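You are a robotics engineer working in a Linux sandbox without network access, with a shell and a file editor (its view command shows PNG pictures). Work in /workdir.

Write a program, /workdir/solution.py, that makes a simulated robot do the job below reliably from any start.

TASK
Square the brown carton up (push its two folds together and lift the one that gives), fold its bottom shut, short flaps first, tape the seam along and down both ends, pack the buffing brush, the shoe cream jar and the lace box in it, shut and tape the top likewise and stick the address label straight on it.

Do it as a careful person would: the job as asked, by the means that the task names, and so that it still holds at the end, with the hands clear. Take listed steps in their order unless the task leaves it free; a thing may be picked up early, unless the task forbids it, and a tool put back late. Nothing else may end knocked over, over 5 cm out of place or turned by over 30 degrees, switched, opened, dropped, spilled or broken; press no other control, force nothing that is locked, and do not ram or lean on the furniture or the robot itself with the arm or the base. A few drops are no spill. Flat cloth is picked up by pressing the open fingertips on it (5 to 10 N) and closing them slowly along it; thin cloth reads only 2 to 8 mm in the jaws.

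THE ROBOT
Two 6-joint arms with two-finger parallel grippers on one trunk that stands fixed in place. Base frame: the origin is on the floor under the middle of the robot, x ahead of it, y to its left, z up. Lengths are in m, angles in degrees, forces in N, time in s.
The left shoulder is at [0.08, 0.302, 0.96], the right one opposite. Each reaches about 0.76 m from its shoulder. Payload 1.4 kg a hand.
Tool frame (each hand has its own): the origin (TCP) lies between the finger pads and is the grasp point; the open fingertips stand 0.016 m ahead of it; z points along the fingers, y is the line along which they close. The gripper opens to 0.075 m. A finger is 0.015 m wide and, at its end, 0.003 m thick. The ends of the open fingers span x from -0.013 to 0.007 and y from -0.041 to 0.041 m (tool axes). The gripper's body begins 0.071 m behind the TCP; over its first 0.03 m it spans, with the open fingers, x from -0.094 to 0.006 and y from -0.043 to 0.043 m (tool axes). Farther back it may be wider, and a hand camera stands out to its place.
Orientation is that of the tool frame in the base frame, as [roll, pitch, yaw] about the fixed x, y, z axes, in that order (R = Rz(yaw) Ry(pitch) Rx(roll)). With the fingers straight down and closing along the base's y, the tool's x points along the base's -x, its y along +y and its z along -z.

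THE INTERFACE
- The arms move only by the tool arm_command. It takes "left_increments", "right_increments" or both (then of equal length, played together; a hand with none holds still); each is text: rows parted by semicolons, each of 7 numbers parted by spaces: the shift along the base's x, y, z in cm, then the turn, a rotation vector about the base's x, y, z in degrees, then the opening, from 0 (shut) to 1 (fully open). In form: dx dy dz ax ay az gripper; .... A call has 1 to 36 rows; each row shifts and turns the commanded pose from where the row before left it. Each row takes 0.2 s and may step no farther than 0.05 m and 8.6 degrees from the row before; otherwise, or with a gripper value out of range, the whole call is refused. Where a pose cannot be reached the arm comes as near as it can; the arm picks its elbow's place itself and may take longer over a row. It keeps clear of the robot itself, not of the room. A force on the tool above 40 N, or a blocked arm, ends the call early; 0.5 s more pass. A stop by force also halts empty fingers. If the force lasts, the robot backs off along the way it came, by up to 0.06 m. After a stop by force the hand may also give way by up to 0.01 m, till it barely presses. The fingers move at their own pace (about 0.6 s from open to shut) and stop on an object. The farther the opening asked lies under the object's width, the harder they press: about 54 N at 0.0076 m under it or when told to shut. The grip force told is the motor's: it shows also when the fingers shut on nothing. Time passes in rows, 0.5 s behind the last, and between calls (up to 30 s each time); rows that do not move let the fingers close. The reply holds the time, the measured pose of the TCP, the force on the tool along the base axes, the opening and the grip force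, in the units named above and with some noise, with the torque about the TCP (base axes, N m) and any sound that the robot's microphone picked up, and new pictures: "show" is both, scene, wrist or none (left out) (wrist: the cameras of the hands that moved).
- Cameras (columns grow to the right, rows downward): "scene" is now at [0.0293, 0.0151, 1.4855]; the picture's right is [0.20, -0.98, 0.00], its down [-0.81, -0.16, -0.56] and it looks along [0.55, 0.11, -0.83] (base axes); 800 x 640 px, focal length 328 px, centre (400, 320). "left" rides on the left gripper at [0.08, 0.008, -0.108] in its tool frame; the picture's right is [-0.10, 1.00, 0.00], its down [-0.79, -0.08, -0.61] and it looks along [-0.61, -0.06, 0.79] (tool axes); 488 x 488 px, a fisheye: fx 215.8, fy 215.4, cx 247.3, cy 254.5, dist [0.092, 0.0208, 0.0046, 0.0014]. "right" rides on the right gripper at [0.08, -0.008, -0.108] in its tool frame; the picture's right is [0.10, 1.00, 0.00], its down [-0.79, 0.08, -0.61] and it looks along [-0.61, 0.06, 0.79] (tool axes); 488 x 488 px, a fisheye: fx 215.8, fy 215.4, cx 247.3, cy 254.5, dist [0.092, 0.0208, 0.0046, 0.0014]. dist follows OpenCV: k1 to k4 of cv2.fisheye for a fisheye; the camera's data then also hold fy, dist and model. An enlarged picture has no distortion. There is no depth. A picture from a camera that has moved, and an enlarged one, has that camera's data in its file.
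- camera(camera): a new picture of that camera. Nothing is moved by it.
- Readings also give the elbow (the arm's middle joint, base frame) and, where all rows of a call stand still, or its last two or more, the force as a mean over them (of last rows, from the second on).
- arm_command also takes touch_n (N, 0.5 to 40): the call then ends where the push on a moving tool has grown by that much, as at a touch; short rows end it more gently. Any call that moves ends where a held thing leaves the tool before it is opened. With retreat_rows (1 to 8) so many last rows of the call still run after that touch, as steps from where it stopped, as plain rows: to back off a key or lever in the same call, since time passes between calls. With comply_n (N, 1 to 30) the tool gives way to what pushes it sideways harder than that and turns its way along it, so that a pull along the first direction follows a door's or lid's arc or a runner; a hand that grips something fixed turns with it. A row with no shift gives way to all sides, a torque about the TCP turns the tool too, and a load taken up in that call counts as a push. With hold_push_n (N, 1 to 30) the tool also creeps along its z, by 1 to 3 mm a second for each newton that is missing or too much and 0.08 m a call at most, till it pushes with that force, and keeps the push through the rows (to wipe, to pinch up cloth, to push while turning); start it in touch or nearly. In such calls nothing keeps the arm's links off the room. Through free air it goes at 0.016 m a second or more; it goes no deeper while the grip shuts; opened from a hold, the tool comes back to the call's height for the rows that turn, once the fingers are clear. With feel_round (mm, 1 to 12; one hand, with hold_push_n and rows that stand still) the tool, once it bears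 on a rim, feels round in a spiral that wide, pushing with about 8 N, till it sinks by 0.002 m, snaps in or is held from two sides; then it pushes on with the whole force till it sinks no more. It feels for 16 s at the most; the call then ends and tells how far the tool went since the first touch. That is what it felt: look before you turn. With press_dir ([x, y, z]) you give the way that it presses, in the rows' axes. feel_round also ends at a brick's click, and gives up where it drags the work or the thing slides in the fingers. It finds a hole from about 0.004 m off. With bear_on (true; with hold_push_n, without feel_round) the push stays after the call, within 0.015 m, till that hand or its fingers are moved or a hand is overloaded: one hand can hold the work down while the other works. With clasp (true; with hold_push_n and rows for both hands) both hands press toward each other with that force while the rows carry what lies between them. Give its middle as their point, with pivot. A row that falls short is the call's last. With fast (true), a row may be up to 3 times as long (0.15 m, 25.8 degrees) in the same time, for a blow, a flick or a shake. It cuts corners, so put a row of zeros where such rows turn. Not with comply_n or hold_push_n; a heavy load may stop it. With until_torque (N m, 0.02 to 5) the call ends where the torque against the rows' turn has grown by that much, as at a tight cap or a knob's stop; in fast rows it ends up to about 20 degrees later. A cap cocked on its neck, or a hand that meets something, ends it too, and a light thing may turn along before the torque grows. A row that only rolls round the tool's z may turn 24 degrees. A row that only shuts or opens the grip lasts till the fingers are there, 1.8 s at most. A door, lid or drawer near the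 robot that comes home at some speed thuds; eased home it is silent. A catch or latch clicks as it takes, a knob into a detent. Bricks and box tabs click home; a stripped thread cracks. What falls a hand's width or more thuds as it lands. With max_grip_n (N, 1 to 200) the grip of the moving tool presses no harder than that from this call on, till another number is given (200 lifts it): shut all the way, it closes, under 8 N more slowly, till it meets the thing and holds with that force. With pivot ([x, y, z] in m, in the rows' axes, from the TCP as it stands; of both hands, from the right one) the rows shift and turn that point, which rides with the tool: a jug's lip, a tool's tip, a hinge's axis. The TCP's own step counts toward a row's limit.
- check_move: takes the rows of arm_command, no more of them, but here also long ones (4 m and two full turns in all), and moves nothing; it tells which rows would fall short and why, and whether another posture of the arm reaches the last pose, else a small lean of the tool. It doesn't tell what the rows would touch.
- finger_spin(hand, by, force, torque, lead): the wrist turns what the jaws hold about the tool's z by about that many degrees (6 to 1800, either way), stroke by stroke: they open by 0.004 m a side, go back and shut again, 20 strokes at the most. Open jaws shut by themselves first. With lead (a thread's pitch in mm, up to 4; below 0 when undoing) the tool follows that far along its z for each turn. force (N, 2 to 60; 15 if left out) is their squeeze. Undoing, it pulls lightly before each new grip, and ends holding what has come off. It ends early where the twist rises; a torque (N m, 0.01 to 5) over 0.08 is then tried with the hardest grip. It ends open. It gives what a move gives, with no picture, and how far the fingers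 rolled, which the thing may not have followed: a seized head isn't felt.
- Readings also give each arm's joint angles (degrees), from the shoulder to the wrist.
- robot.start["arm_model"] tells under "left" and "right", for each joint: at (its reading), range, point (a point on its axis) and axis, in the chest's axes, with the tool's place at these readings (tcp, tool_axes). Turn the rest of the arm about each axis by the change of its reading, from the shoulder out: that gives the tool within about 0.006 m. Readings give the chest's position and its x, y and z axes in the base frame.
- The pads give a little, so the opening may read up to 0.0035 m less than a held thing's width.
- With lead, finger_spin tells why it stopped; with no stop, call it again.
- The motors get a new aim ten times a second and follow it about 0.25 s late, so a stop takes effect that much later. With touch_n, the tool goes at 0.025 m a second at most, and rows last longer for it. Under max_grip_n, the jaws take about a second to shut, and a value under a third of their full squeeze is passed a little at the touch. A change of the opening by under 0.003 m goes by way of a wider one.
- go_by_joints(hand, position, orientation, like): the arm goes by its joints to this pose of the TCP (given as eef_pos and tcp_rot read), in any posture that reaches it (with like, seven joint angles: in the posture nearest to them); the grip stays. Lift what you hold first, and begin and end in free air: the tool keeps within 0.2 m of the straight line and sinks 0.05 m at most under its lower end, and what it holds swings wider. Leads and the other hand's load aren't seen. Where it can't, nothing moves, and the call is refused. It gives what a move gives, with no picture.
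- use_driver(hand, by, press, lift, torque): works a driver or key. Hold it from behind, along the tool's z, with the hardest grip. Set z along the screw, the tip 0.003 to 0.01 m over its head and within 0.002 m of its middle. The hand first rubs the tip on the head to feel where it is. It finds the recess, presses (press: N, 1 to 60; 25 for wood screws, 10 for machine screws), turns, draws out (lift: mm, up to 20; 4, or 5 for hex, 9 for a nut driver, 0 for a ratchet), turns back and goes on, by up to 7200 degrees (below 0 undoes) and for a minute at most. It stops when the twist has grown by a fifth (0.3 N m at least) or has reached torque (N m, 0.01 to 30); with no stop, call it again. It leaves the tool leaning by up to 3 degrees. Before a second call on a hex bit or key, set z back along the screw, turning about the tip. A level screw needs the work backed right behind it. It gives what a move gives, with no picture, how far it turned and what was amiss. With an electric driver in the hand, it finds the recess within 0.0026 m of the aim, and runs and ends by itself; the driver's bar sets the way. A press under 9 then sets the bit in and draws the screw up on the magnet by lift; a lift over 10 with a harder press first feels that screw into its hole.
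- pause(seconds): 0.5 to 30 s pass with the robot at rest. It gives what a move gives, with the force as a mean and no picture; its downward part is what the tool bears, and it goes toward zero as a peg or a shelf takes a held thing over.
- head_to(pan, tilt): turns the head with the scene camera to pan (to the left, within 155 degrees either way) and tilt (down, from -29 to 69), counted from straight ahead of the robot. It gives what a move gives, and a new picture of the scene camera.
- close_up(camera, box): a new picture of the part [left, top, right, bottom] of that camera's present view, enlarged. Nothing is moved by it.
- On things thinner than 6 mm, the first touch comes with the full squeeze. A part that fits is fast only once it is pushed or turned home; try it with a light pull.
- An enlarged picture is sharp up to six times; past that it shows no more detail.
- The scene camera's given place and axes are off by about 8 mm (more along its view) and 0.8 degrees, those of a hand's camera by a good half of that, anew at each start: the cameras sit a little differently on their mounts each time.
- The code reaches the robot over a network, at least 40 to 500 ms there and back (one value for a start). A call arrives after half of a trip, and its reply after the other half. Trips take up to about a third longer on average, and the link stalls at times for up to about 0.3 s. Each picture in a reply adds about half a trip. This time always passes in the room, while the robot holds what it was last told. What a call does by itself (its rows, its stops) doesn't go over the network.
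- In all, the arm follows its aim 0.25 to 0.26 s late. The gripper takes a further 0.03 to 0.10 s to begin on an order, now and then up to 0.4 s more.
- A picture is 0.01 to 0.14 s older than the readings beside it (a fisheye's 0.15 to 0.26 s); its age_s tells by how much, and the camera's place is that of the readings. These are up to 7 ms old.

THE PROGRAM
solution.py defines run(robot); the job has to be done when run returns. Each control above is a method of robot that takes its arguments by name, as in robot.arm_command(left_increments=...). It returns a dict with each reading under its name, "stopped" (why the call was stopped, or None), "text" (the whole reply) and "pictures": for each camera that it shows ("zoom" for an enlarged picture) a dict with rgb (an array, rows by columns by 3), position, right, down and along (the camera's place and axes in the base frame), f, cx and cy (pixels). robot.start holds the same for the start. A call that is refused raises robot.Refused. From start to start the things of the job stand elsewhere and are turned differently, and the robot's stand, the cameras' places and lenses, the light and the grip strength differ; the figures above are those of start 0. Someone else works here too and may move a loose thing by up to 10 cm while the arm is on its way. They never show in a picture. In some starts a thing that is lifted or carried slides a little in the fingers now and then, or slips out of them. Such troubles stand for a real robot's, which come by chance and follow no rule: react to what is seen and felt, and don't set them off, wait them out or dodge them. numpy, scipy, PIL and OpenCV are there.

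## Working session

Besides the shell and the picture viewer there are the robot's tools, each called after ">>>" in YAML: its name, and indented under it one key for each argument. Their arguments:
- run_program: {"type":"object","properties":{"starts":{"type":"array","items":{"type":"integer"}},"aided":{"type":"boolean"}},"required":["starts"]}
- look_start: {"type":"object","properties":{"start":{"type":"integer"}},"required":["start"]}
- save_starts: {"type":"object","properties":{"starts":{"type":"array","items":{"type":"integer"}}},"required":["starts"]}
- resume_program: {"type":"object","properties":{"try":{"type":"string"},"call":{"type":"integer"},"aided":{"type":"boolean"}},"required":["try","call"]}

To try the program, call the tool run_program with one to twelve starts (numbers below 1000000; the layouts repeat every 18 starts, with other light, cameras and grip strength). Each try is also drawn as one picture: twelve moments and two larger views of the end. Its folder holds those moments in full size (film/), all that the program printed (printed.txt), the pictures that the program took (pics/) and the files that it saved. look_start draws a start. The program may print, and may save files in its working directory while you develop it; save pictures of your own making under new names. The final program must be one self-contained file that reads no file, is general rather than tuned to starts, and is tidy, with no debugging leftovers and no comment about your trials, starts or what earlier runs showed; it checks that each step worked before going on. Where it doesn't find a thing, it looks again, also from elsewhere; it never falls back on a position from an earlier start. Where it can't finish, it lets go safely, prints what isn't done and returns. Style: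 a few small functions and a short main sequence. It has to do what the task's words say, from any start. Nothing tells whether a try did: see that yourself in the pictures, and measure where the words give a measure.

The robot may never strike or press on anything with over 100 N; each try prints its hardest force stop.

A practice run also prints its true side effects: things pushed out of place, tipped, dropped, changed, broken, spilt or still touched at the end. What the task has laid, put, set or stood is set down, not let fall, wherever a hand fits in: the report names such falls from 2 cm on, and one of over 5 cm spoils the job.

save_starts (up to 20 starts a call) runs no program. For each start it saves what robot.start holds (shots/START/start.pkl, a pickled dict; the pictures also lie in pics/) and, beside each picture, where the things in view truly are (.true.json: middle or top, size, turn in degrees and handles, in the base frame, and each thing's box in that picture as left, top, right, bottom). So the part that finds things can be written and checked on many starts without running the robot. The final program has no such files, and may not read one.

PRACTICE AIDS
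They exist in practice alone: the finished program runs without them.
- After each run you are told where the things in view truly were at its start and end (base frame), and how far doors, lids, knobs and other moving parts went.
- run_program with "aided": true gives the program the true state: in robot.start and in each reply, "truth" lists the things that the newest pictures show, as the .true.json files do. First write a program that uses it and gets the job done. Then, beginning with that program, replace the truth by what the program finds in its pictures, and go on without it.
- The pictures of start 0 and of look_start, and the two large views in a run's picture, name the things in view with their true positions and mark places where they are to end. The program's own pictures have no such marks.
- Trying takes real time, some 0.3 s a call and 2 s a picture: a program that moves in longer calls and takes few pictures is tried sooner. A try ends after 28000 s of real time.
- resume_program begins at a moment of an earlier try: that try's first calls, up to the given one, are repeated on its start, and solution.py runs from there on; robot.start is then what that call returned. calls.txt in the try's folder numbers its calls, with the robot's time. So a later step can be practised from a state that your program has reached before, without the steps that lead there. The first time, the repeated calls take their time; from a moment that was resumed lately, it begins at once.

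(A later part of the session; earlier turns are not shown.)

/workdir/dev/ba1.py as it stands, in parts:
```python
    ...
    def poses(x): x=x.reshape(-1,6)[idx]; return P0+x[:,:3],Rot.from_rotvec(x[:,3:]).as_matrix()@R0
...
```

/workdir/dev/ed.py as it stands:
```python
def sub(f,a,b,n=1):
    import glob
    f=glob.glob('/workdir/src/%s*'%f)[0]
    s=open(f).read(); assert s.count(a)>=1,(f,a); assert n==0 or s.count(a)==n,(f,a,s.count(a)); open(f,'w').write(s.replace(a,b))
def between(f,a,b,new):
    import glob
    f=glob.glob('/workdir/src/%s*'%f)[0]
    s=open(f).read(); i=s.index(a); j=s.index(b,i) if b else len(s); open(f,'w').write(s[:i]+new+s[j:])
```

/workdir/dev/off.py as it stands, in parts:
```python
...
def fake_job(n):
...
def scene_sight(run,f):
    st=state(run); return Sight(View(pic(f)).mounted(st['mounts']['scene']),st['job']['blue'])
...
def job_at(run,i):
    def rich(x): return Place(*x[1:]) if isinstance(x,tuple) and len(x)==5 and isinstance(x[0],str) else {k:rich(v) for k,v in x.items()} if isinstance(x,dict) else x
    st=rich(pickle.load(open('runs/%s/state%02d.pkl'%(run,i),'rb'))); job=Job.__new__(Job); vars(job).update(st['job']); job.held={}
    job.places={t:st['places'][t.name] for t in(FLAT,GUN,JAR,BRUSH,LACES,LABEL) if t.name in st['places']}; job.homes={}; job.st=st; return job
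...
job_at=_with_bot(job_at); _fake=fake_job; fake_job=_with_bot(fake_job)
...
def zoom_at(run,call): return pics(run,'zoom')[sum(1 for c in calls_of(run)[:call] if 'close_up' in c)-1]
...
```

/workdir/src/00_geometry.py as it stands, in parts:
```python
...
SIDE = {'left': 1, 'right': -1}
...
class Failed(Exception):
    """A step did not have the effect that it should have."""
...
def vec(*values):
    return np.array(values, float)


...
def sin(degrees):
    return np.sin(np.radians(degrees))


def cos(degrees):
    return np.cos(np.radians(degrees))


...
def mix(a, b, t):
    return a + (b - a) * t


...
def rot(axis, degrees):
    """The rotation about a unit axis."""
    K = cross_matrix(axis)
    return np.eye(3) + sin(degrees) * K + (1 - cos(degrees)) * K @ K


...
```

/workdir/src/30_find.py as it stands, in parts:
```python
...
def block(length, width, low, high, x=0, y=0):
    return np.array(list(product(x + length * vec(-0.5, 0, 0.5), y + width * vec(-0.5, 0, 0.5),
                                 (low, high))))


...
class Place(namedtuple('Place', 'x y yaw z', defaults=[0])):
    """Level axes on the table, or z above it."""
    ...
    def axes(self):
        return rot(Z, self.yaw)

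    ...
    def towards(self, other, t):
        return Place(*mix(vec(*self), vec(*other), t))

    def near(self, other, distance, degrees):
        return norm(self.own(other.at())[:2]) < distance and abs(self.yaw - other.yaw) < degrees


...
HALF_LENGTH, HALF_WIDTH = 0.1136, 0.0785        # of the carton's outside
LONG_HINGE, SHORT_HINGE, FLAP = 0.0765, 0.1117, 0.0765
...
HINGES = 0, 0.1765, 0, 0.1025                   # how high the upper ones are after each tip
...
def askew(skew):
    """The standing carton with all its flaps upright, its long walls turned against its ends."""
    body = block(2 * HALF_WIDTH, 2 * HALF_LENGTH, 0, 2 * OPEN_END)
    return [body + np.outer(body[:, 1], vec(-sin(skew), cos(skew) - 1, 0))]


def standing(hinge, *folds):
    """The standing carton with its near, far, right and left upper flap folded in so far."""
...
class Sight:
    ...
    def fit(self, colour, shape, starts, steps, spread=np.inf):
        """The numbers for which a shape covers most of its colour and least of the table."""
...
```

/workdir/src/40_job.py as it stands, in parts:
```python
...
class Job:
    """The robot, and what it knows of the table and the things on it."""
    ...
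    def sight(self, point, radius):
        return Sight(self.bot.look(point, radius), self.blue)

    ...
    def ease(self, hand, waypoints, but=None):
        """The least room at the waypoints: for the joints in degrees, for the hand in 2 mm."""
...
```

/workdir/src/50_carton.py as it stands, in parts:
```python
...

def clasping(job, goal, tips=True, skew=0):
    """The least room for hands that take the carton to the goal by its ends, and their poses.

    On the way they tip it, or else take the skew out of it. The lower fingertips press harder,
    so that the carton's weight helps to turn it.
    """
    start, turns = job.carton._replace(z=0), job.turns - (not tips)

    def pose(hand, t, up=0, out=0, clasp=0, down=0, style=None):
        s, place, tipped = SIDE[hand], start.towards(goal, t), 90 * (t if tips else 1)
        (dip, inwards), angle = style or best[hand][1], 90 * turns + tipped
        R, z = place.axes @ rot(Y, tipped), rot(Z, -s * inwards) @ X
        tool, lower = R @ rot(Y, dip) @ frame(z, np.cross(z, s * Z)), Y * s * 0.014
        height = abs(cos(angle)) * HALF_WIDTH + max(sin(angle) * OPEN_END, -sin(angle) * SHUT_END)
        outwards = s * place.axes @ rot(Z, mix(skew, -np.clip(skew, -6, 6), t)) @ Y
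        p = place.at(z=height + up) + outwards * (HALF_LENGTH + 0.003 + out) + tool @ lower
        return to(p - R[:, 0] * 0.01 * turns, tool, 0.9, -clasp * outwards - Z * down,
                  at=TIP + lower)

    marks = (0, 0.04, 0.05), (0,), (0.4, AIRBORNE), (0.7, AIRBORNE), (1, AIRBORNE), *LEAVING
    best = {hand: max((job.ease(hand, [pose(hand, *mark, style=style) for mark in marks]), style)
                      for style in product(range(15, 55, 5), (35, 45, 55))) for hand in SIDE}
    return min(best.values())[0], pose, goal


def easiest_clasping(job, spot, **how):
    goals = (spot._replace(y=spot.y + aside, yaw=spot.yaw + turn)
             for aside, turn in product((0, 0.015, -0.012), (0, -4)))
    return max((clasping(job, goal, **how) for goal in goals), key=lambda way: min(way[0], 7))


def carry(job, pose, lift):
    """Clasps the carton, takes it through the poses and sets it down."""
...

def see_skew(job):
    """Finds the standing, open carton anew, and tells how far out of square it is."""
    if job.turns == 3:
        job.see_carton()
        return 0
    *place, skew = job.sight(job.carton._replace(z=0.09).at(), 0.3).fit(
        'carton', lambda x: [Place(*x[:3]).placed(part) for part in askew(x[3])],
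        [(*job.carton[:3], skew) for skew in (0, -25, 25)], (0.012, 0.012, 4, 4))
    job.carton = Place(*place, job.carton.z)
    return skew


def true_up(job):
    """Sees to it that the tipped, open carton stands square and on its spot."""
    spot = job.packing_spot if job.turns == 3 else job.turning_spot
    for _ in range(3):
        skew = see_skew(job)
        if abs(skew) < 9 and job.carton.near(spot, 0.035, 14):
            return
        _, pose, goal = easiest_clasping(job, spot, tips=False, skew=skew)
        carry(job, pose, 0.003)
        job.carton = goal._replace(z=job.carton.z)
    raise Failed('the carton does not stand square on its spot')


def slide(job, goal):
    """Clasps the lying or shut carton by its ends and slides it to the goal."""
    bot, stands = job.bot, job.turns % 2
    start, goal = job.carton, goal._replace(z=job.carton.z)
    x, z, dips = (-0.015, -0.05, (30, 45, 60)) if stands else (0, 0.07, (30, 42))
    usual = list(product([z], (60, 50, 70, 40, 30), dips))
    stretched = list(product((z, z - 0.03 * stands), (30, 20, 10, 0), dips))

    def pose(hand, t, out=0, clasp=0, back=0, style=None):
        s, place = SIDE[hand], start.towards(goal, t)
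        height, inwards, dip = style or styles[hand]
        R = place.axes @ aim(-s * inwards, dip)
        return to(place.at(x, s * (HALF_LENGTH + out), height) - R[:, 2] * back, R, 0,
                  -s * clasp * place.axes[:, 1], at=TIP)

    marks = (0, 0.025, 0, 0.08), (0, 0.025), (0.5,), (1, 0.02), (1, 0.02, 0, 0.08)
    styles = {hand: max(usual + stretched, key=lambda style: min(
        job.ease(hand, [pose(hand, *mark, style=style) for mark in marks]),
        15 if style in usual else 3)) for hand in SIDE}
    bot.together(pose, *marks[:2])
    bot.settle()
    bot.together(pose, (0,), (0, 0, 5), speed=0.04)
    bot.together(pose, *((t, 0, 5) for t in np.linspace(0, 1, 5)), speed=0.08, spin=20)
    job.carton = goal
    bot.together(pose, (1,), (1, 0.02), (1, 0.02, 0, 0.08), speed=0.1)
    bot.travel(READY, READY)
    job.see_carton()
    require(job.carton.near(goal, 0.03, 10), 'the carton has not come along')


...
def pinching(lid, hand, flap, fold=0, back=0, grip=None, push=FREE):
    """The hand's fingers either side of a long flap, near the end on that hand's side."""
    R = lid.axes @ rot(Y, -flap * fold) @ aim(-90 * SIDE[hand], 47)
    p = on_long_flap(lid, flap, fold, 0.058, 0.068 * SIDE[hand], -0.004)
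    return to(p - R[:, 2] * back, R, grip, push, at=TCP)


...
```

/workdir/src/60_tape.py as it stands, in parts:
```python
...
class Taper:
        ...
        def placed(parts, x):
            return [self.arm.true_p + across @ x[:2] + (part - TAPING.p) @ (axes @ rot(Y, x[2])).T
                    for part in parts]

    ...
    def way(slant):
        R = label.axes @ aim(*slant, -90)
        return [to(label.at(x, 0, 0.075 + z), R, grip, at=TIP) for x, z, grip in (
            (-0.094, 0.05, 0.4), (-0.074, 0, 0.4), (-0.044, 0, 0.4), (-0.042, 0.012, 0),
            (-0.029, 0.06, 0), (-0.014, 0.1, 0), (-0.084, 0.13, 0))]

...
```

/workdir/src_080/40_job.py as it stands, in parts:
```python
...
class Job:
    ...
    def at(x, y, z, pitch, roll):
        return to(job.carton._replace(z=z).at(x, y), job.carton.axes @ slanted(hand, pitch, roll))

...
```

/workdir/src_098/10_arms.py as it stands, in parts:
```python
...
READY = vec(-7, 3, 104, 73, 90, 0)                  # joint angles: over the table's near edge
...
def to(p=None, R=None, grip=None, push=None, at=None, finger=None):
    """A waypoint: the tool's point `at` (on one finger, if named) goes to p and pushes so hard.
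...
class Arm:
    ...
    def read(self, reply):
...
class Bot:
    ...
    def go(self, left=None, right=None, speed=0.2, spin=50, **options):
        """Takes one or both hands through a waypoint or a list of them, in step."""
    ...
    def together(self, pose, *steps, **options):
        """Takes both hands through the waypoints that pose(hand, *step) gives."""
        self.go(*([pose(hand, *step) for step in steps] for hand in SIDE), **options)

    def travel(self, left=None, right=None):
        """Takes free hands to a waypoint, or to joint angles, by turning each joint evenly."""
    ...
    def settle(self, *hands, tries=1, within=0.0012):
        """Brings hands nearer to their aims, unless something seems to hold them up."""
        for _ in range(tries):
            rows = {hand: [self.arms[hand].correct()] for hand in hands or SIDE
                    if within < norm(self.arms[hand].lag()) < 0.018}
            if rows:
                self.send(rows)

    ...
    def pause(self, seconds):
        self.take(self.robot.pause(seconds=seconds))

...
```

```bash
cd /workdir; for s in 125 129 131; do echo "#### $s"; grep -v '^\[[0-9]* t[0-9]*\]       \.' runs/100_start$s/log.txt | awk '/== 6 /{f=1} f' | head -36 | cut -c1-200; done; cat src/30_find.py | sed -n 1,140p
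```

```text
#### 125
[211 t331] == 6 stand it bottom up real 699
[212 t331]   carton (376 3 2) [-0.] 0.95 0.019 spill 0.04 true (381 -3 2) z742 tilt 0 Kw:89 lw:91 rw:91
[218 t346]   peek turned true (367 -48 -4) z890 tilt 89 Kw:89 lw:91 rw:91 
[222 t356]   tipped 1 true (363 -48 -4) z866 tilt 90 Kw:90 lw:90 rw:90
[222 t356] == 7 true it up for folding real 748
[223 t356]   carton (360 -45 -4) [0. 0. 0. 1.] 0.93 0.033 spill 0.02 true (363 -48 -4) z866 tilt 90 Kw:90 lw:90 rw:90
[223 t356]   PROVOKE 1 (334 -45 3)
[223 t356]   !! limit left [ 6. 45. 76. 88. 49. 92.] 375 120 914
[227 t365]   !! limit left [ 21.  19. 122.  38.  36. 118.] 253 49 877
[229 t368]   peek turned true (248 -45 53) z864 tilt 77 Kw:142 lw:38 rw:38 
[233 t377]   skew 21.75 (294 -12 21) true (295 -10 51) z866 tilt 90 Kw:102 lw:78 rw:78
[233 t377]   !! limit left [  7.  -0. 148.  60.  32. 118.] 172 107 918
[237 t388] FAILED ('the hands do not have the carton between them',) [('run', 2150), ('carry_out', 2034), ('true_up', 2178), ('true_up', 1466), ('carry', 1412)]
[237 t388]  l 220 60 898 lag -14 10 -20 | r 335 -84 883 lag 26 -18 -13
[238 t388] true (306 -134 -90) z866 tilt 90 Kw:128 lw:52 rw:52
[239 t389]   !! limit right [10. 41. 77. 88. 54. 75.] 374 -104 940
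[245 t401]   skew 36.75 (354 0 46) true (335 -144 -89) z866 tilt 90 Kw:117 lw:63
[245 t401] FAILED ('the right arm cannot reach so far',) [('true_up', 2178), ('true_up', 1466), ('carry', 1408), ('travel', 353), ('solve', 267)]
[245 t401]  l 294 342 957 lag 0 0 0 | r 310 -343 954 lag 0 0 0
[246 t401] true (335 -144 -89) z866 tilt 90 Kw:117 lw:63
[253 t408]   skew 27.5 (363 4 64) true (335 -144 -89) z866 tilt 90 Kw:117 lw:63
[253 t408] FAILED ('the right arm cannot reach so far',) [('true_up', 2178), ('true_up', 1466), ('carry', 1408), ('travel', 353), ('solve', 267)]
[253 t408]  l 292 343 957 lag 0 0 0 | r 310 -341 958 lag 0 0 0
[254 t408] true (335 -144 -89) z866 tilt 90 Kw:117 lw:63
[261 t415]   skew 27.25 (363 4 64) true (335 -144 -89) z866 tilt 90 Kw:117 lw:63
[261 t415] FAILED ('the right arm cannot reach so far',) [('true_up', 2178), ('true_up', 1466), ('carry', 1408), ('travel', 353), ('solve', 267)]
[261 t415]  l 293 340 955 lag 0 0 0 | r 310 -340 956 lag 0 0 0
[262 t415] true (335 -144 -89) z866 tilt 90 Kw:117 lw:63
[268 t422] GAVE UP
#### 129
[195 t328] == 6 stand it bottom up real 673
[196 t328]   carton (393 -16 2) [-1.] 0.96 0.015 spill 0.00 true (401 -15 2) z742 tilt 0 Kw:89 lw:91 rw:91
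[202 t343]   peek turned true (398 -38 0) z891 tilt 89 Kw:92 lw:88 rw:88 
[206 t353]   tipped 1 true (396 -38 -1) z866 tilt 90 Kw:93 lw:87 rw:87
[206 t353] == 7 true it up for folding real 722
[207 t353]   carton (389 -46 -2) [ 0. -2. -0.  1.] 0.96 0.019 spill 0.00 true (396 -38 -1) z866 tilt 90 Kw:93 lw:87 rw:87
[207 t353]   PROVOKE 2 (378 -46 3)
[207 t353]   !! limit left [ 6. 47. 70. 88. 53. 95.] 399 119 913
[211 t363] FAILED ('the hands do not have the carton between them',) [('<module>', 74), ('run', 2150), ('carry_out', 2034), ('true_up', 2177), ('carry', 1412)]
[211 t363]  l 384 40 883 lag 8 29 -10 | r 360 -145 880 lag -1 -17 -10
[212 t363] true (326 3 33) z864 tilt 88 Kw:119 lw:61 rw:61
[215 t367]   !! limit left [11. 49. 66. 88. 46. 98.] 419 72 936
[219 t377]   skew 21.5 (332 -31 16) true (326 0 37) z866 tilt 90 lw:68 rw:68
[219 t377]   !! limit left [ 11.   4. 136.  57.  43. 118.] 221 99 915
[223 t388] FAILED ('the hands do not have the carton between them',) [('run', 2150), ('carry_out', 2034), ('true_up', 2178), ('true_up', 1466), ('carry', 1412)]
[223 t388]  l 266 46 894 lag -15 14 -19 | r 366 -107 888 lag 24 -21 -17
[224 t388] true (354 -155 -87) z866 tilt 90 Kw:128 lw:52 rw:52
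[225 t389]   !! limit right [ 7. 43. 72. 88. 54. 78.] 403 -130 945
[226 t390]   >> ['right hand out of reach, approached as far as the arm can: row 4 (row 4: joint 4 at its end (1 is at the shoulder); short by 0.005 m and 0.0 degrees)']
[226 t390] FAILED ('a pose was out of reach',) [('back_off', 1996), ('move', 340), ('go', 331)]
[231 t402]   skew -43.0 (409 -25 -6) true (389 -165 -88) z866 tilt 90 Kw:113 lw:67
[231 t402] FAILED ('the left arm cannot reach so far',) [('true_up', 2178), ('true_up', 1466), ('carry', 1408), ('travel', 353), ('solve', 267)]
[231 t402]  l 286 340 966 lag 0 0 0 | r 303 -337 973 lag 0 0 0
[232 t402] true (389 -165 -88) z866 tilt 90 Kw:113 lw:67
[239 t410]   skew -43.0 (411 -25 -6) true (389 -165 -88) z866 tilt 90 Kw:113 lw:67
[239 t410] FAILED ('the left arm cannot reach so far',) [('true_up', 2178), ('true_up', 1466), ('carry', 1408), ('travel', 353), ('solve', 267)]
[239 t410]  l 285 343 963 lag 0 0 0 | r 310 -334 977 lag 0 0 -0
[240 t410] true (389 -165 -88) z866 tilt 90 Kw:113 lw:67
[246 t418] GAVE UP
#### 131
[194 t338] == 6 stand it bottom up real 740
[195 t338]   carton (450 -48 3) [4.] 0.96 0.013 spill 0.00 true (444 -40 3) z742 tilt 0 Kw:89 lw:91 rw:91
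[201 t354]   peek turned true (445 -52 -3) z893 tilt 89 Kw:90 lw:90 rw:90 
[205 t364]   tipped 1 true (444 -52 -3) z866 tilt 90 lw:90 rw:90
[205 t364] == 7 true it up for folding real 792
[206 t364]   carton (452 -57 -3) [ 0. -1.  0.  0.] 0.97 0.014 spill 0.01 true (444 -52 -3) z866 tilt 90 lw:90 rw:90
[206 t364]   PROVOKE 1 (438 -57 3)
[206 t364]   !! limit right [-9. 23. 90. 88. 73. 28.] 310 -288 947
[210 t374] FAILED ('the hands do not have the carton between them',) [('<module>', 74), ('run', 2150), ('carry_out', 2034), ('true_up', 2177), ('carry', 1412)]
[210 t374]  l 437 29 874 lag 19 30 -3 | r 450 -157 847 lag -26 -15 30
[211 t374] true (360 -12 36) z862 tilt 87 Kw:118 lw:62 rw:62
[212 t375]   !! limit right [-5. 66. 63. 88. 35. 87.] 471 -177 858
[218 t388]   skew 22.0 (390 -48 14) true (371 -17 36) z866 tilt 90 lw:68 rw:68
[218 t388] FAILED ('the right arm cannot reach so far',) [('true_up', 2178), ('true_up', 1466), ('carry', 1408), ('travel', 353), ('solve', 267)]
[218 t388]  l 300 347 963 lag 0 0 0 | r 297 -352 955 lag 0 0 0
[219 t388] true (371 -17 36) z866 tilt 90 lw:68 rw:68
[226 t396]   skew 22.5 (389 -48 14) true (371 -17 36) z866 tilt 90 lw:68 rw:68
[226 t396] FAILED ('the right arm cannot reach so far',) [('true_up', 2178), ('true_up', 1466), ('carry', 1408), ('travel', 353), ('solve', 267)]
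[226 t396]  l 300 347 959 lag 0 0 0 | r 296 -350 960 lag 0 0 -0
[227 t396] true (371 -17 36) z866 tilt 90 lw:68 rw:68
[234 t404]   skew 22.0 (390 -48 14) true (371 -17 36) z866 tilt 90 lw:68 rw:68
[234 t404] FAILED ('the right arm cannot reach so far',) [('true_up', 2178), ('true_up', 1466), ('carry', 1408), ('travel', 353), ('solve', 267)]
[234 t404]  l 299 346 959 lag 0 0 0 | r 297 -349 959 lag 0 0 0
[235 t404] true (371 -17 36) z866 tilt 90 lw:68 rw:68
[241 t412] GAVE UP


# ---------------------------------------------------------------- finding things

def block(length, width, low, high, x=0, y=0):
    return np.array(list(product(x + length * vec(-0.5, 0, 0.5), y + width * vec(-0.5, 0, 0.5),
                                 (low, high))))


def disc(radius, low, high, x=0, y=0):
    return np.array([(x + radius * cos(a), y + radius * sin(a), z)
                     for a in range(0, 360, 15) for z in (low, high)])


class Place(namedtuple('Place', 'x y yaw z', defaults=[0])):
    """Level axes on the table, or z above it."""

    @property
    def axes(self):
        return rot(Z, self.yaw)

    def placed(self, points):
        return vec(self.x, self.y, TABLE + self.z) + points @ self.axes.T

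    def at(self, x=0, y=0, z=0):
        return self.placed(vec(x, y, z))

    def own(self, points):
        return (points - self.at()) @ self.axes

    def towards(self, other, t):
        return Place(*mix(vec(*self), vec(*other), t))

    def near(self, other, distance, degrees):
        return norm(self.own(other.at())[:2]) < distance and abs(self.yaw - other.yaw) < degrees


@dataclass(eq=False)
class Thing:
    name: str
    colour: str
    period: int         # it looks the same after a turn by so much
    parts: list         # convex, and all of that colour
    bulk: list          # blocks that hold all of it
    ground: str = 'table'       # the colour round the parts


FLAT = Thing('flat carton', 'card', 180, [block(0.254, 0.366, 0.004, 0.0125)],
             [block(0.254, 0.37, 0, 0.0125)])
BRUSH = Thing('buffing brush', 'card', 180, [block(0.117, 0.039, 0.018, 0.033)],
              [block(0.12, 0.042, 0, 0.034)])
JAR = Thing('shoe cream jar', 'lid', 10, [disc(0.0255, 0.028, 0.041)],
            [block(0.048, 0.048, 0, 0.041)])
LACES = Thing('lace box', 'yellow', 180, [block(0.085, 0.045, 0, 0.024)],
              [block(0.085, 0.045, 0, 0.024)])
LABEL = Thing('address label', 'white', 180, [block(0.114, 0.076, 0.075, 0.075)],
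              [block(0.118, 0.12, 0, 0.075, 0.026), block(0.114, 0.076, 0.07, 0.075)], 'grey')
GUN = Thing('tape gun', 'red', 360, [disc(0.0365, 0.0555, 0.0555, 0.037, 0.0095),
                                     block(0.128, 0.019, 0.014, 0.044, -0.086, -0.018)],
            [block(0.108, 0.108, 0, 0.058, 0.037, 0.0085),
             block(0.13, 0.024, 0, 0.046, -0.087, -0.018),
             block(0.08, 0.06, 0, 0.058, 0.115, -0.035)])

HALF_LENGTH, HALF_WIDTH = 0.1136, 0.0785        # of the carton's outside
LONG_HINGE, SHORT_HINGE, FLAP = 0.0765, 0.1117, 0.0765
OPEN_END, SHUT_END = 0.127, 0.055               # how far these are from the walls' middle
SPRUNG = 53                                     # the fold of a long flap that was shut and let go
HINGES = 0, 0.1765, 0, 0.1025                   # how high the upper ones are after each tip


def lying(far_end, lean):
    """The carton on its side, open towards the robot, its short walls leaning to the left."""
    body = block(OPEN_END + far_end, 2 * HALF_LENGTH, 0, 2 * HALF_WIDTH, (far_end - OPEN_END) / 2)
    shear = np.outer(body[:, 2], vec(0, sin(lean), cos(lean) - 1))
    return [body + shear - Y * HALF_WIDTH * sin(lean)]


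def askew(skew):
    """The standing carton with all its flaps upright, its long walls turned against its ends."""
    body = block(2 * HALF_WIDTH, 2 * HALF_LENGTH, 0, 2 * OPEN_END)
    return [body + np.outer(body[:, 1], vec(-sin(skew), cos(skew) - 1, 0))]


def standing(hinge, *folds):
    """The standing carton with its near, far, right and left upper flap folded in so far."""
    parts = [block(2 * HALF_WIDTH, 2 * HALF_LENGTH, 0, hinge + 0.002)]
    for fold, turn in zip(folds, (0, 180, 90, 270)):
        out, half = (SHORT_HINGE, LONG_HINGE) if turn % 180 else (LONG_HINGE, SHORT_HINGE)
        flap = block(0.004, 2 * half, 0, FLAP) @ rot(Y, fold).T + vec(-out, 0, hinge)
        parts.append(flap @ rot(Z, turn).T)
    return parts


def table_blue(view):
    r, g, b = cv2.split(np.float32(view.rgb))
    bluish = (b > 1.15 * r) & (b > 1.02 * g) & (g > 1.05 * r) & (g > 40)
    require(bluish.sum() > 500, 'the table is not in view')
    return np.median(view.rgb[bluish], 0)


def filled(outlines, shape):
    mask = np.zeros(shape, np.uint8)
    for outline in outlines:
        cv2.fillConvexPoly(mask, cv2.convexHull(np.int32(outline * 16)), 1, shift=4)
    return mask


def climb(score, start, steps, rounds=5):
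    """Goes uphill from the start, one number or two at a time, in ever shorter steps."""
    x, best = vec(*start), score(vec(*start))
    single = np.diag(steps)[np.flatnonzero(steps)]
    moves = [*single, *(a + s * b for i, a in enumerate(single[:3]) for b in single[:i]
                        for s in (1, -1))]
    for scale in 0.5 ** np.arange(rounds):
        better = True
        while better:
            better = False
            for move, sign in product(moves, (scale, -scale)):
                while (value := score(x + sign * move)) > best:
                    x, best, better = x + sign * move, value, True
    return x


class Sight:
    """The colours in a view, with the table's blue as the measure of the light."""

    def __init__(self, view, blue=None):
        self.view = view
        blue = table_blue(view) if blue is None else blue
        rgb = cv2.GaussianBlur(view.rgb, (0, 0), 0.8)
        balanced = np.float32(rgb * vec(0.8, 1, 1.2) / blue)
        hue, sat, value = cv2.split(cv2.cvtColor(balanced, cv2.COLOR_RGB2HSV))
        hue = wrap(hue - 60) + 60
        table = (hue > 170) & (sat > 0.12) & (value > 0.4) & (rgb.min(2) < 225)
        white = (sat < 0.25) & (value > 1.4) & ~table
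        card = (hue > 22) & (hue < 48) & (sat > 0.2) & (sat < 0.6) & (value > 0.25)
        tape = (hue > 20) & (hue < 42) & (sat > 0.58)
        red = (abs(hue) < 11) & (sat > 0.35)
        masks = dict(table=table, white=white, card=card, tape=tape, red=red, carton=card | tape,
                     lit=card & (value > 0.9), grey=(sat < 0.25) & ~white & ~table,
```

```bash
cd /workdir; grep -n "def see_carton" -B22 -A32 src/40_job.py; for s in 123 126; do echo "#### $s"; grep -v '^\[[0-9]* t[0-9]*\]       \.' runs/100_start$s/log.txt | awk '/== 17 /{f=1} f' | head -12 | cut -c1-200; done; grep -n "def aim" -A8 src/*.py; grep -n "def together" -A8 src/10_arms.py; grep -n "def ease" -A14 src/*.py;  grep -n "def travel" -A22 src/10_arms.py; grep -n "def fit" -A25 src/30_find.py
```

```text
38-    def seen_from(self, hand, thing, around=None):
39-        with suppress(Failed):
40-            return Sight(self.bot.look_from(hand)).locate(thing, around)
41-        return None
42-
43-    def find(self, thing, last=None):
44-        """Looks for a thing where it last was, then all over the table, and then from the hands."""
45-        place = last and self.sight(last.at(), 0.25).locate(thing, last)
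46-        place = place or self.whole_table().locate(thing)
47-        for hand in self.free_hands():
48-            place = place or self.seen_from(hand, thing)
49-        require(place, f'the {thing.name} is not to be found')
50-        self.places[thing] = place
51-        return place
52-
53-    def carton_parts(self, x):
54-        if self.turns % 2:
55-            parts = standing(self.carton.z, *x[3:])
56-        else:
57-            parts = lying(SHUT_END if self.turns else OPEN_END, x[3])
58-        return [Place(*x[:3]).placed(part) for part in parts]
59-
60:    def see_carton(self):
61-        """Finds the carton anew. Gives the sight, and how far it leans or its flaps are folded."""
62-        sprung = [[*np.minimum(self.folds[:2], SPRUNG), *self.folds[2:]]] * (max(self.folds) == 90)
63-        guesses = {0: ([0], [-45], [-80]), 2: ([0],)}.get(self.turns, [*sprung, self.folds])
64-        starts = [(*self.carton[:2], self.carton.yaw + turn, *angles)
65-                  for angles in guesses for turn in (0, -25, 25)]
66-        steps = (0.012, 0.012, 4, *(4 * (vec(*guesses[0]) < 60)))
67-        spread = (0.1, 0.1, 30, *((6,) * 4 if self.turns % 2 else (40,)))
68-        for radius in (0.2, 0.32):
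69-            sight = self.sight(self.carton._replace(z=0.09).at(), radius)
70-            x = sight.fit('carton', self.carton_parts, starts, steps, spread)
71-            parts = self.carton_parts(x)
72-            if (sight.share('carton', parts) > 0.35 and sight.share('table', parts) < 0.05
73-                    and sight.spill('carton', parts) < 0.25
74-                    and self.carton.near(Place(*x[:3]), 0.15, 60)):
75-                self.carton = Place(*x[:3], self.carton.z)
76-                return sight, x[3:]
77-        raise Failed('the carton does not look as it should')
78-
79-    def ease(self, hand, waypoints, but=None):
80-        """The least room at the waypoints: for the joints in degrees, for the hand in 2 mm."""
81-        least, others = 30, {thing: at for thing, at in self.places.items() if thing is not but}
82-        for w in waypoints:
83-            p = w['p'] - w['R'] @ w.get('at', TCP)
84-            least = min(least, margin(hand, p, w['R'], self.bot.arms[hand].error[:6]))
85-            if least > 0:
86-                balls = hand_balls(hand, p, w['R'], w.get('grip', 1))
87-                gap = min(clearance(balls, others), *(balls[:, 2] - balls[:, 3] - TABLE + 0.015))
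88-                least = min(least, np.logaddexp(0, 500 * gap))
89-        return least
90-
91-
92-def survey(job):
#### 123
[432 t702] == 17 true it up for packing real 1578
[433 t702]   carton (391 -46 -4) [ 0. -1.  2. -0.] 0.97 0.010 spill 0.00 true (400 -44 -5) z792 tilt 90 Kb:90 Kw:92 lw:88 rb:91 rw:88
[433 t702]   PROVOKE 0 (270 -46 4)
[437 t711]   !! limit left [ 17.  33. 130.  29.  27. 118.] 251 69 827
[439 t713]   peek turned true (282 -45 0) z794 tilt 91 Kb:90 Kw:92 fb:90 lb:90 lw:88 rb:91 rw:88 
[444 t722] FAILED ('the carton does not look as it should',) [('true_up', 2178), ('true_up', 1462), ('see_skew', 1449), ('see_carton', 910)]
[444 t722]  l 307 343 960 lag -2 1 -2 | r 307 -348 957 lag 3 1 2
[445 t722] true (338 -48 0) z808 tilt 108 Kw:92 fb:90 lw:88 rb:91 rw:88
[453 t728] FAILED ('the carton does not look as it should',) [('true_up', 2178), ('true_up', 1462), ('see_skew', 1449), ('see_carton', 910)]
[453 t728]  l 306 332 974 lag 0 0 0 | r 309 -332 975 lag 1 -1 0
[454 t728] true (338 -48 0) z808 tilt 108 Kw:92 fb:90 lw:88 rb:91 rw:88
[462 t734] FAILED ('the carton does not look as it should',) [('true_up', 2178), ('true_up', 1462), ('see_skew', 1449), ('see_carton', 910)]
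#### 126
[409 t774] == 17 true it up for packing real 1646
[410 t774]   carton (397 -45 -4) [ 0. -0.  2.  0.] 0.96 0.007 spill 0.00 true (400 -44 -3) z792 tilt 90 Kb:90 Kw:90 fb:90 lw:90 rb:90 rw:90
[410 t774]   PROVOKE 0 (277 -45 4)
[414 t785]   !! limit left [ 16.  31. 131.  30.  29. 118.] 257 71 826
[416 t788]   peek turned true (281 -43 3) z793 tilt 90 Kb:90 Kw:90 fb:90 lb:90 lw:90 rb:90 rw:90 
[421 t798] FAILED ('the carton does not look as it should',) [('true_up', 2178), ('true_up', 1462), ('see_skew', 1449), ('see_carton', 910)]
[421 t798]  l 297 343 956 lag -1 -0 4 | r 309 -342 953 lag -3 -1 3
[422 t798] true (341 -42 3) z807 tilt 107 Kw:90 fb:90 lw:90 rb:90 rw:90
[430 t807] FAILED ('the carton does not look as it should',) [('true_up', 2178), ('true_up', 1462), ('see_skew', 1449), ('see_carton', 910)]
[430 t807]  l 295 330 979 lag 0 0 0 | r 307 -330 972 lag 0 -0 -0
[431 t807] true (340 -42 2) z807 tilt 107 Kw:90 fb:90 lw:90 rb:90 rw:90
[439 t816] FAILED ('the carton does not look as it should',) [('true_up', 2178), ('true_up', 1462), ('see_skew', 1449), ('see_carton', 910)]
src/00_geometry.py:89:def aim(azimuth, dip, roll=0):
src/00_geometry.py-90-    """Tool axes that point to the azimuth and dip below level, the camera underneath at roll 0."""
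src/00_geometry.py-91-    return rot(Z, azimuth) @ rot(Y, dip) @ rot(X, roll) @ frame(X, -Z)
src/00_geometry.py-92-
src/00_geometry.py-93-
src/00_geometry.py-94-DOWN = aim(0, 90)
src/00_geometry.py-95-
247:    def together(self, pose, *steps, **options):
248-        """Takes both hands through the waypoints that pose(hand, *step) gives."""
249-        self.go(*([pose(hand, *step) for step in steps] for hand in SIDE), **options)
250-
251-    def travel(self, left=None, right=None):
252-        """Takes free hands to a waypoint, or to joint angles, by turning each joint evenly."""
253-        legs = {}
254-        for arm, goal in zip(self.arms.values(), (left, right)):
255-            if isinstance(goal, dict):
src/40_job.py:79:    def ease(self, hand, waypoints, but=None):
src/40_job.py-80-        """The least room at the waypoints: for the joints in degrees, for the hand in 2 mm."""
src/40_job.py-81-        least, others = 30, {thing: at for thing, at in self.places.items() if thing is not but}
src/40_job.py-82-        for w in waypoints:
src/40_job.py-83-            p = w['p'] - w['R'] @ w.get('at', TCP)
src/40_job.py-84-            least = min(least, margin(hand, p, w['R'], self.bot.arms[hand].error[:6]))
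src/40_job.py-85-            if least > 0:
src/40_job.py-86-                balls = hand_balls(hand, p, w['R'], w.get('grip', 1))
src/40_job.py-87-                gap = min(clearance(balls, others), *(balls[:, 2] - balls[:, 3] - TABLE + 0.015))
src/40_job.py-88-                least = min(least, np.logaddexp(0, 500 * gap))
src/40_job.py-89-        return least
src/40_job.py-90-
src/40_job.py-91-
src/40_job.py-92-def survey(job):
src/40_job.py-93-    """Calibrates the robot and finds all things."""
251:    def travel(self, left=None, right=None):
252-        """Takes free hands to a waypoint, or to joint angles, by turning each joint evenly."""
253-        legs = {}
254-        for arm, goal in zip(self.arms.values(), (left, right)):
255-            if isinstance(goal, dict):
256-                arm.use(goal.get('at'), goal.get('finger'))
257-                arm.grip = goal.get('grip', arm.grip)
258-                goal = arm.solve(goal['p'], goal['R'])
259-            if goal is not None:
260-                legs[arm] = arm.q, goal
261-        count = int(max(abs(end - start).max() for start, end in legs.values()) / 11) + 2
262-        rows = {arm.hand: [] for arm in legs}
263-        for arm, (start, end) in legs.items():
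264-            for p, arm.R in self.hopping(arm, np.linspace(start, end, count)):
265-                arm.p, arm.push = p + arm.R @ arm.point(), FREE
266-                rows[arm.hand].append(arm.command())
267-        self.send(rows)
268-
269-    def hopping(self, arm, postures):
270-        """The tool's poses after the first, raised where the arm would come too near a thing."""
271-        poses = [arm.pose(q) for q in postures]
272-        balls = [hand_balls(arm.hand, *tool_pose(arm.hand, q), arm.grip) for q in postures]
273-        gaps = [clearance(some, self.places) for some in balls]
210:    def fit(self, colour, shape, starts, steps, spread=np.inf):
211-        """The numbers for which a shape covers most of its colour and least of the table."""
212-        evidence = self.masks[colour] - 0.2 - 0.6 * self.masks['table']
213-        weight = 0.004 * self.covered(evidence, shape(vec(*starts[0])))[1]
214-
215-        def score(x, start):
216-            stray = np.sum(((x - start) / spread) ** 2) if abs(x[2] - start[2]) < 25 else np.inf
217-            return self.covered(evidence, shape(x))[0] - weight * stray
218-
219-        tops = [climb(lambda x: score(x, start), start, steps) for start in starts]
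220-        return max(tops, key=lambda x: score(x, x))
221-
222-    def locate(self, thing, around=None):
223-        """The thing's place, or None if it doesn't show."""
224-        def shape(x):
225-            return [Place(*x).placed(part) for part in thing.parts]
226-
227-        x = self.fit(thing.colour, shape, [self.search(thing, around)[:3]], (0.006, 0.006, 4))
228-        if (self.share(thing.colour, shape(x)) < 0.65 or self.share('table', shape(x)) > 0.1
229-                or self.spill(thing.colour, shape(x)) > 0.3):
230-            return None
231-        return Place(x[0], x[1], wrap(x[2], thing.period))
```

```bash
cd /workdir; cp -r src src_100; cat > /tmp/e.py <<'EOF'
exec(open('/workdir/dev/ed.py').read())
between('30','def askew(skew):','def standing(', '''def askew(height, skew):
    """The standing carton with its flaps upright, its long walls turned against its ends."""
    body = block(2 * HALF_WIDTH, 2 * HALF_LENGTH, 0, height)
    return body + np.outer(body[:, 1], vec(-sin(skew), cos(skew) - 1, 0))


''')
sub('50','''def clasping(job, goal, tips=True, skew=0):
    """The least room for hands that take the carton to the goal by its ends, and their poses.

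    On the way they tip it, or else take the skew out of it. The lower fingertips press harder,
    so that the carton's weight helps to turn it.
    """''','''def clasping(job, goal, tips):
    """The least room for hands that take the carton to the goal by its ends, and their poses.

    They may tip it on the way. The lower fingertips press harder, so that the carton's weight
    helps to turn it.
    """''')
sub('50','''        outwards = s * place.axes @ rot(Z, mix(skew, -np.clip(skew, -6, 6), t)) @ Y
''','''        outwards = s * place.axes[:, 1]
''')
sub('50','def easiest_clasping(job, spot, **how):','def easiest_clasping(job, spot, tips=True):')
sub('50','clasping(job, goal, **how) for','clasping(job, goal, tips) for')
between('50','def see_skew(job):','def slide(job, goal):','''def see_skew(job):
    """Finds the standing, open carton anew, and tells how far out of square it is."""
    carton, loose = job.carton, job.turns == 1
    x, y, yaw, skew = job.sight(carton._replace(z=0.09).at(), 0.3).fit(
        'carton', lambda x: [Place(*x[:3]).placed(askew(carton.z + FLAP, x[3]))],
        [(*carton[:3], skew) for skew in ((0, -25, 25) if loose else (0,))],
        (0.012, 0.012, 4, 4 * loose))
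    job.carton = Place(max(x, job.front - 0.02), y, yaw, carton.z)
    return skew


def draw_square(job, goal, skew):
    """Pinches a long flap with each hand, and draws the carton a little past square at the goal."""
    bot, start, beyond = job.bot, job.carton, -np.clip(0.5 * skew, -12, 12)

    def pose(hand, t, past=1, back=0, grip=None, side=None):
        flap, place = (side or far_side) * SIDE[hand], start.towards(goal, t)
        yaw = place.yaw + mix(skew, past * beyond, t)
        middle = place.at(flap * LONG_HINGE) - rot(Z, yaw) @ X * flap * LONG_HINGE
        return pinching(Place(*middle[:2], yaw, start.z), hand, flap, 0, back, grip)

    marks = (0, 1, 0.08, 0.45), (0, 1, 0, 0.45), (1, 1, 0, 0), (1, 0, 0.08, 0.45)
    far_side = max((1, -1), key=lambda side: min(
        job.ease(hand, [pose(hand, *mark, side) for mark in marks]) for hand in SIDE))
    bot.travel(*(pose(hand, *marks[0]) for hand in SIDE))
    bot.together(pose, (0,))
    bot.settle()
    bot.go(to(grip=0), to(grip=0))
    bot.together(pose, *((t,) for t in (0.25, 0.5, 0.75, 1)), speed=0.06, spin=20)
    bot.pause(6)
    bot.together(pose, (1, 0), speed=0.06, spin=20)
    bot.go(to(grip=0.45), to(grip=0.45))
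    bot.together(pose, marks[-1], speed=0.1)
    bot.travel(READY, READY)
    job.carton = goal


def true_up(job):
    """Sees to it that the tipped, open carton stands square and on its spot."""
    spot = (job.packing_spot if job.turns == 3 else job.turning_spot)._replace(z=job.carton.z)
    for _ in range(3):
        skew = see_skew(job)
        if abs(skew) < 11 and job.carton.near(spot, 0.04, 15):
            return
        if job.turns == 1:
            draw_square(job, spot, skew)
        else:
            carry(job, easiest_clasping(job, spot, tips=False)[1], 0.003)
            job.carton = spot
    raise Failed('the carton does not stand square on its spot')


''')
EOF
python3 /tmp/e.py; awk 'length>100' src/*; cat dev/off.py | head -70; grep -n "def pack" -A12 src/40_job.py; grep -h "  skew" runs/100_start*/log.txt | grep -v "t4[0-9][0-9]\]" | head -30; grep -h "tipped 1\|== 7" -A1 runs/099_start115/log.txt | head
```

```text
import os,glob,pickle,json,sys,time; os.chdir('/workdir')
for f in sorted(glob.glob('src/*.py')): exec(compile(open(f).read(),f,'exec'))
np.set_printoptions(precision=4,suppress=True,linewidth=200)
def save(im,f='v/a.png'): cv2.imwrite(f,np.ascontiguousarray(im[...,::-1]))
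def sheet(ims,cols,w=None,f='v/a.png'):
    if w: ims=[cv2.resize(i,(w,int(i.shape[0]*w/i.shape[1])),interpolation=cv2.INTER_AREA) for i in ims]
    h=max(i.shape[0] for i in ims); w=max(i.shape[1] for i in ims); ims=[np.pad(i,((0,h-i.shape[0]),(0,w-i.shape[1]),(0,0))) for i in ims]; ims+=[ims[0]*0]*(-len(ims)%cols)
    save(np.vstack([np.hstack(ims[i:i+cols]) for i in range(0,len(ims),cols)]),f)
def survey_of(d):
    S=pickle.load(open(d+'/survey.pkl','rb')); return [View(*v) for v in S['views']],S['truth']
def true_flat(T):
    w=T['back wall']; a=-vec(*w['axis'][:2],0); l=np.cross(Z,a); return vec(*w['pivot'][:2],TABLE)+l*0.185,bearing(a)
RUNS=sorted(glob.glob('runs/070_*'),key=lambda s:int(s.split('start')[1]))
LAY=pickle.load(open('dev/layouts.pkl','rb'))
def layout(d): return LAY[int(d.split('start')[1])%18]
def start_truth(d):
    T=dict(survey_of(d)[1]); T.update({k:t for k,t in layout(d).items() if isinstance(t,dict)})
    n=int(d.split('start')[1])%18
    T.setdefault('red tape gun',dict(centre=[0.548,-0.384,0.769],yaw=12) if n==6 else dict(centre=[0.439,-0.327,0.769],yaw=10)); return T
def pic(f):
    j=json.load(open(f[:-4]+'.json')); j=j.get('camera',j) if isinstance(j.get('camera'),dict) else j
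    j['rgb']=cv2.imread(f)[...,::-1].copy(); return j
def fake_job(n):
    L=LAY[n]; job=Job.__new__(Job); job.held={}; job.homes={}; job.carton=None; job.turns=0; job.fold_height=0.01; job.folds=[0]*4
    def P(k,turn=0,period=180):
        t=L[k]; return Place(*t['centre'][:2],wrap(t['yaw']+turn,period))
    job.places={JAR:P('shoe cream jar',0,10),BRUSH:P('buffing brush'),LACES:P('lace box'),FLAT:Place(*L['flat'][0],L['flat'][1])}
    job.places[GUN]=P('red tape gun',0,360) if 'red tape gun' in L else Place(0.548,-0.384,12)
    if 'label feeder' in L: f=P('label feeder',90); job.places[LABEL]=Place(*f.at(-0.026)[:2],f.yaw)
    else:
        d=[d for d in RUNS if int(d.split('start')[1])==n]; t=d and survey_of(d[0])[1].get('address label'); job.places[LABEL]=Place(*t['centre'][:2],wrap(t['yaw']+90,180)) if t else Place(0.63,0.27,0)
    job.front,_,job.right_edge,job.left_edge=L['table']
    if n==12: job.front,job.right_edge,job.left_edge=0.19,-0.6,0.6
    if job.left_edge<0.5: job.left_edge=0.55
    plan(job); return job
def num(f): return int(f.split('/')[-1].split('_')[0])
def pics(run,kind): return sorted(glob.glob('runs/%s/pics/*_%s.png'%(run,kind)),key=num)
def state(run): return pickle.load(open(sorted(glob.glob('runs/%s/state*.pkl'%run))[-1],'rb'))
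def scene_sight(run,f):
    st=state(run); return Sight(View(pic(f)).mounted(st['mounts']['scene']),st['job']['blue'])
def draw(S,parts,col=(0,255,0),im=None):
    im=S.view.rgb.copy() if im is None else im
    for p in parts: cv2.polylines(im,[cv2.convexHull(np.int32(S.view.project(p)))],True,col,1)
    return im
def job_at(run,i):
    def rich(x): return Place(*x[1:]) if isinstance(x,tuple) and len(x)==5 and isinstance(x[0],str) else {k:rich(v) for k,v in x.items()} if isinstance(x,dict) else x
    st=rich(pickle.load(open('runs/%s/state%02d.pkl'%(run,i),'rb'))); job=Job.__new__(Job); vars(job).update(st['job']); job.held={}
    job.places={t:st['places'][t.name] for t in(FLAT,GUN,JAR,BRUSH,LACES,LABEL) if t.name in st['places']}; job.homes={}; job.st=st; return job
Thing.__repr__=lambda t:t.name
from types import SimpleNamespace as NS
def _with_bot(f):
    def g(*a):
        job=f(*a); job.bot=NS(arms={h:NS(error=job.st['arms'][h]['error'] if hasattr(job,'st') else np.zeros(9)) for h in SIDE}); return job
    return g
job_at=_with_bot(job_at); _fake=fake_job; fake_job=_with_bot(fake_job)
import re
def calls_of(run): return open('runs/%s/calls.txt'%run).read().split('\n')
def zoom_at(run,call): return pics(run,'zoom')[sum(1 for c in calls_of(run)[:call] if 'close_up' in c)-1]
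def wrist_sight(run,call):
    C=calls_of(run); st=state(run); L=open('runs/%s/log.txt'%run).read()
    fs=[f for f in sorted(glob.glob('runs/%s/pics/*.png'%run),key=num)[3:] if 'zoom' not in f]
    f=fs[sum(1 for c in C[:call] if c.endswith(('camera','head_to')))-1]; hand=f[:-4].split('_')[-1]; s=SIDE[hand]
    v=View(pic(f)); e=st['arms'][hand]['error']
    Rm=np.column_stack([unit(vec(-0.10*s,1,0)),unit(vec(-0.79,-0.08*s,-0.61)),unit(vec(-0.61,-0.06*s,0.79))]); R=v.axes@np.linalg.inv(Rm); R=frame(R[:,2],R[:,0]); p=v.position-R@vec(0.08,0.008*s,-0.108)
    q=joints_for(hand,p,R); p2,R2=tool_pose(hand,q+e[:6]); return Sight(v.carried((p,R),(p2+e[6:],R2)).mounted(st['mounts'][hand]))
THINGS={t.name:t for t in (FLAT,GUN,JAR,BRUSH,LACES,LABEL)}
367:def pack(job, thing):
368-    """Lays a thing on the floor of the upright carton."""
369-    bot, b = job.bot, BERTHS[thing]
370-    hand, arm = b.hand, bot.arms[b.hand]
371-    if thing not in job.places:
372-        return
373-    if not handy(job, thing):
374-        set_aside(job, thing)
375-    pick(job, thing, grasps_of(thing))
376-    job.see_carton()
377-    way = [in_carton(job, hand, -0.01, 0, 0.225, b.pitch + 18, 22),
378-           in_carton(job, hand, 0.4 * b.x, 0.5 * b.y, 0.16, b.pitch + 6, 10 + 0.3 * b.roll),
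379-           in_carton(job, hand, 0.8 * b.x, b.y, 0.11, b.pitch, 0.7 * b.roll)]
[213 t335]   skew 1.5 (389 -46 -3) true (394 -47 -3) z866 tilt 90 Kw:92 lw:88 rw:88
[190 t319]   skew 1.0 (362 -46 -3) true (365 -47 -2) z866 tilt 90 Kw:92 lw:88 rw:88
[397 t694]   skew 0 (269 -51 3) true (279 -50 1) z792 tilt 90 Kb:90 Kw:92 lw:88 rb:90 rw:88
[407 t716]   skew 0 (360 -48 -6) true (366 -45 -6) z792 tilt 90 Kb:90 Kw:92 lw:88 rb:90 rw:88
[233 t377]   skew 21.75 (294 -12 21) true (295 -10 51) z866 tilt 90 Kw:102 lw:78 rw:78
[216 t394]   skew 0.0 (396 -58 -4) true (395 -57 -4) z866 tilt 90 Kw:90 lw:90 rw:90
[231 t374]   skew 1.5 (363 -57 -4) true (367 -58 -2) z866 tilt 90 Kw:92 lw:88 rw:88
[426 t718]   skew 0 (273 -45 4) true (281 -46 2) z792 tilt 90 Kw:91 lw:89 rb:90 rw:89
[436 t740]   skew 0 (359 -58 -5) true (365 -60 -5) z792 tilt 90 Kb:90 Kw:91 lw:89 rb:90 rw:89
[200 t317]   skew 25.0 (419 -49 21) true (407 -30 48) z866 tilt 90 lw:67 rw:67
[208 t324]   skew 23.0 (419 -50 26) true (407 -30 48) z866 tilt 90 lw:67 rw:67
[216 t330]   skew 23.0 (419 -50 26) true (407 -30 48) z866 tilt 90 lw:67 rw:67
[224 t336]   skew 22.75 (419 -50 26) true (407 -30 48) z866 tilt 90 lw:67 rw:67
[219 t377]   skew 21.5 (332 -31 16) true (326 0 37) z866 tilt 90 lw:68 rw:68
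[207 t362]   skew 24.5 (304 -38 3) true (294 -16 26) z866 tilt 90 Kw:114 lw:66 rw:66
[217 t384]   skew 24.5 (415 -63 0) true (404 -41 23) z866 tilt 90 lw:65 rw:65
[218 t388]   skew 22.0 (390 -48 14) true (371 -17 36) z866 tilt 90 lw:68 rw:68
[226 t396]   skew 22.5 (389 -48 14) true (371 -17 36) z866 tilt 90 lw:68 rw:68
[280 t502]   skew 23.25 (439 -35 30) true (423 -14 53) z866 tilt 90 lw:67 rw:67
[288 t509]   skew 23.0 (439 -35 30) true (423 -14 53) z866 tilt 90 lw:67 rw:67
[296 t517]   skew 23.25 (440 -35 30) true (423 -14 53) z866 tilt 90 lw:67 rw:67
[236 t365]   skew 25.5 (356 -23 22) true (330 6 50) z866 tilt 90 lw:66 rw:66
[244 t371]   skew 24.0 (356 -23 26) true (330 6 50) z866 tilt 90 lw:66 rw:66
[252 t377]   skew 23.25 (357 -23 27) true (330 6 50) z866 tilt 90 lw:66 rw:66
[260 t383]   skew 24.0 (356 -23 26) true (330 6 50) z866 tilt 90 lw:66 rw:66
[232 t388]   skew 25.0 (336 -45 15) true (324 -17 39) z866 tilt 90 Kw:115 lw:65 rw:65grep: runs/099_start115/log.txt: No such file or directory
```

```bash
cd /workdir; cat > /tmp/t.py <<'EOF'
exec(open('/workdir/dev/off.py').read())
for run,call in (('100_start124',397),('100_start124',407),('100_start127',426),('100_start127',436),('100_start123',433),('100_start123',444),('100_start126',410),('100_start126',421)):
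    job=job_at(run,17); S=scene_sight(run,zoom_at(run,call)); job.sight=lambda *a:S
    k=see_skew(job); print(run,call,k,np.round(job.carton,3),'front %.3f'%job.front,np.round(job.packing_spot,3))
# reach of draw_square
class Stop(Exception): pass
for n in (3,5,7,12,16):
  job=fake_job(n); job.turns=1; job.places={}
  out=[]
  for yaw,skew in ((0,25),(-25,25),(20,25),(0,-25),(20,-25),(-20,-25),(0,0)):
    job.carton=job.turning_spot._replace(yaw=yaw,z=HINGES[1]); es=[]
    oe=Job.ease
    job.ease=lambda h,w: (es.append(oe(job,h,w)),es[-1])[1]
    def tr(*a): raise Stop
    job.bot.travel=tr
    try: draw_square(job,job.turning_spot._replace(z=HINGES[1]),skew)
    except Stop: pass
    out.append('%.0f/%.0f'%(min(es[:2]),min(es[2:])))
  print(n,np.round(job.turning_spot,3),out)
EOF
python3 /tmp/t.py
```

```text
100_start124 397 0.0 [ 0.272 -0.052  1.5    0.102] front 0.240 [ 0.36  -0.045 -3.     0.   ]
100_start124 407 0.0 [ 0.359 -0.046 -5.5    0.102] front 0.240 [ 0.36  -0.045 -3.     0.   ]
100_start127 426 0.0 [ 0.274 -0.045  3.     0.102] front 0.244 [ 0.36  -0.045 -3.     0.   ]
100_start127 436 0.0 [ 0.359 -0.059 -4.75   0.102] front 0.244 [ 0.36  -0.045 -3.     0.   ]
100_start123 433 0.0 [ 0.392 -0.045 -4.     0.102] front 0.284 [ 0.384 -0.045 -3.     0.   ]
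100_start123 444 0.0 [ 0.264 -0.048  0.5    0.102] front 0.284 [ 0.384 -0.045 -3.     0.   ]
100_start126 410 0.0 [ 0.397 -0.044 -3.5    0.102] front 0.292 [ 0.39  -0.045 -3.     0.   ]
100_start126 421 0.0 [ 0.272 -0.046  3.5    0.102] front 0.292 [ 0.39  -0.045 -3.     0.   ]
3 [ 0.406 -0.045 -3.     0.   ] ['-99/-99', '-99/-5', '-99/-99', '-99/-4', '-9/3', '-99/-99', '-3/-3']
5 [ 0.43  -0.045 -3.     0.   ] ['-99/-99', '-99/-15', '-99/-99', '-99/-11', '-99/-11', '-99/-99', '-99/-99']
7 [ 0.36  -0.045 -3.     0.   ] ['-9/-99', '11/2', '-32/-99', '-99/3', '7/10', '-99/-31', '12/6']
12 [ 0.36  -0.045 -3.     0.   ] ['-9/-99', '11/2', '-32/-99', '-99/3', '7/10', '-99/-31', '12/6']
16 [ 0.36  -0.045 -3.     0.   ] ['-9/-99', '11/2', '-32/-99', '-99/3', '7/10', '-99/-31', '12/6']
```

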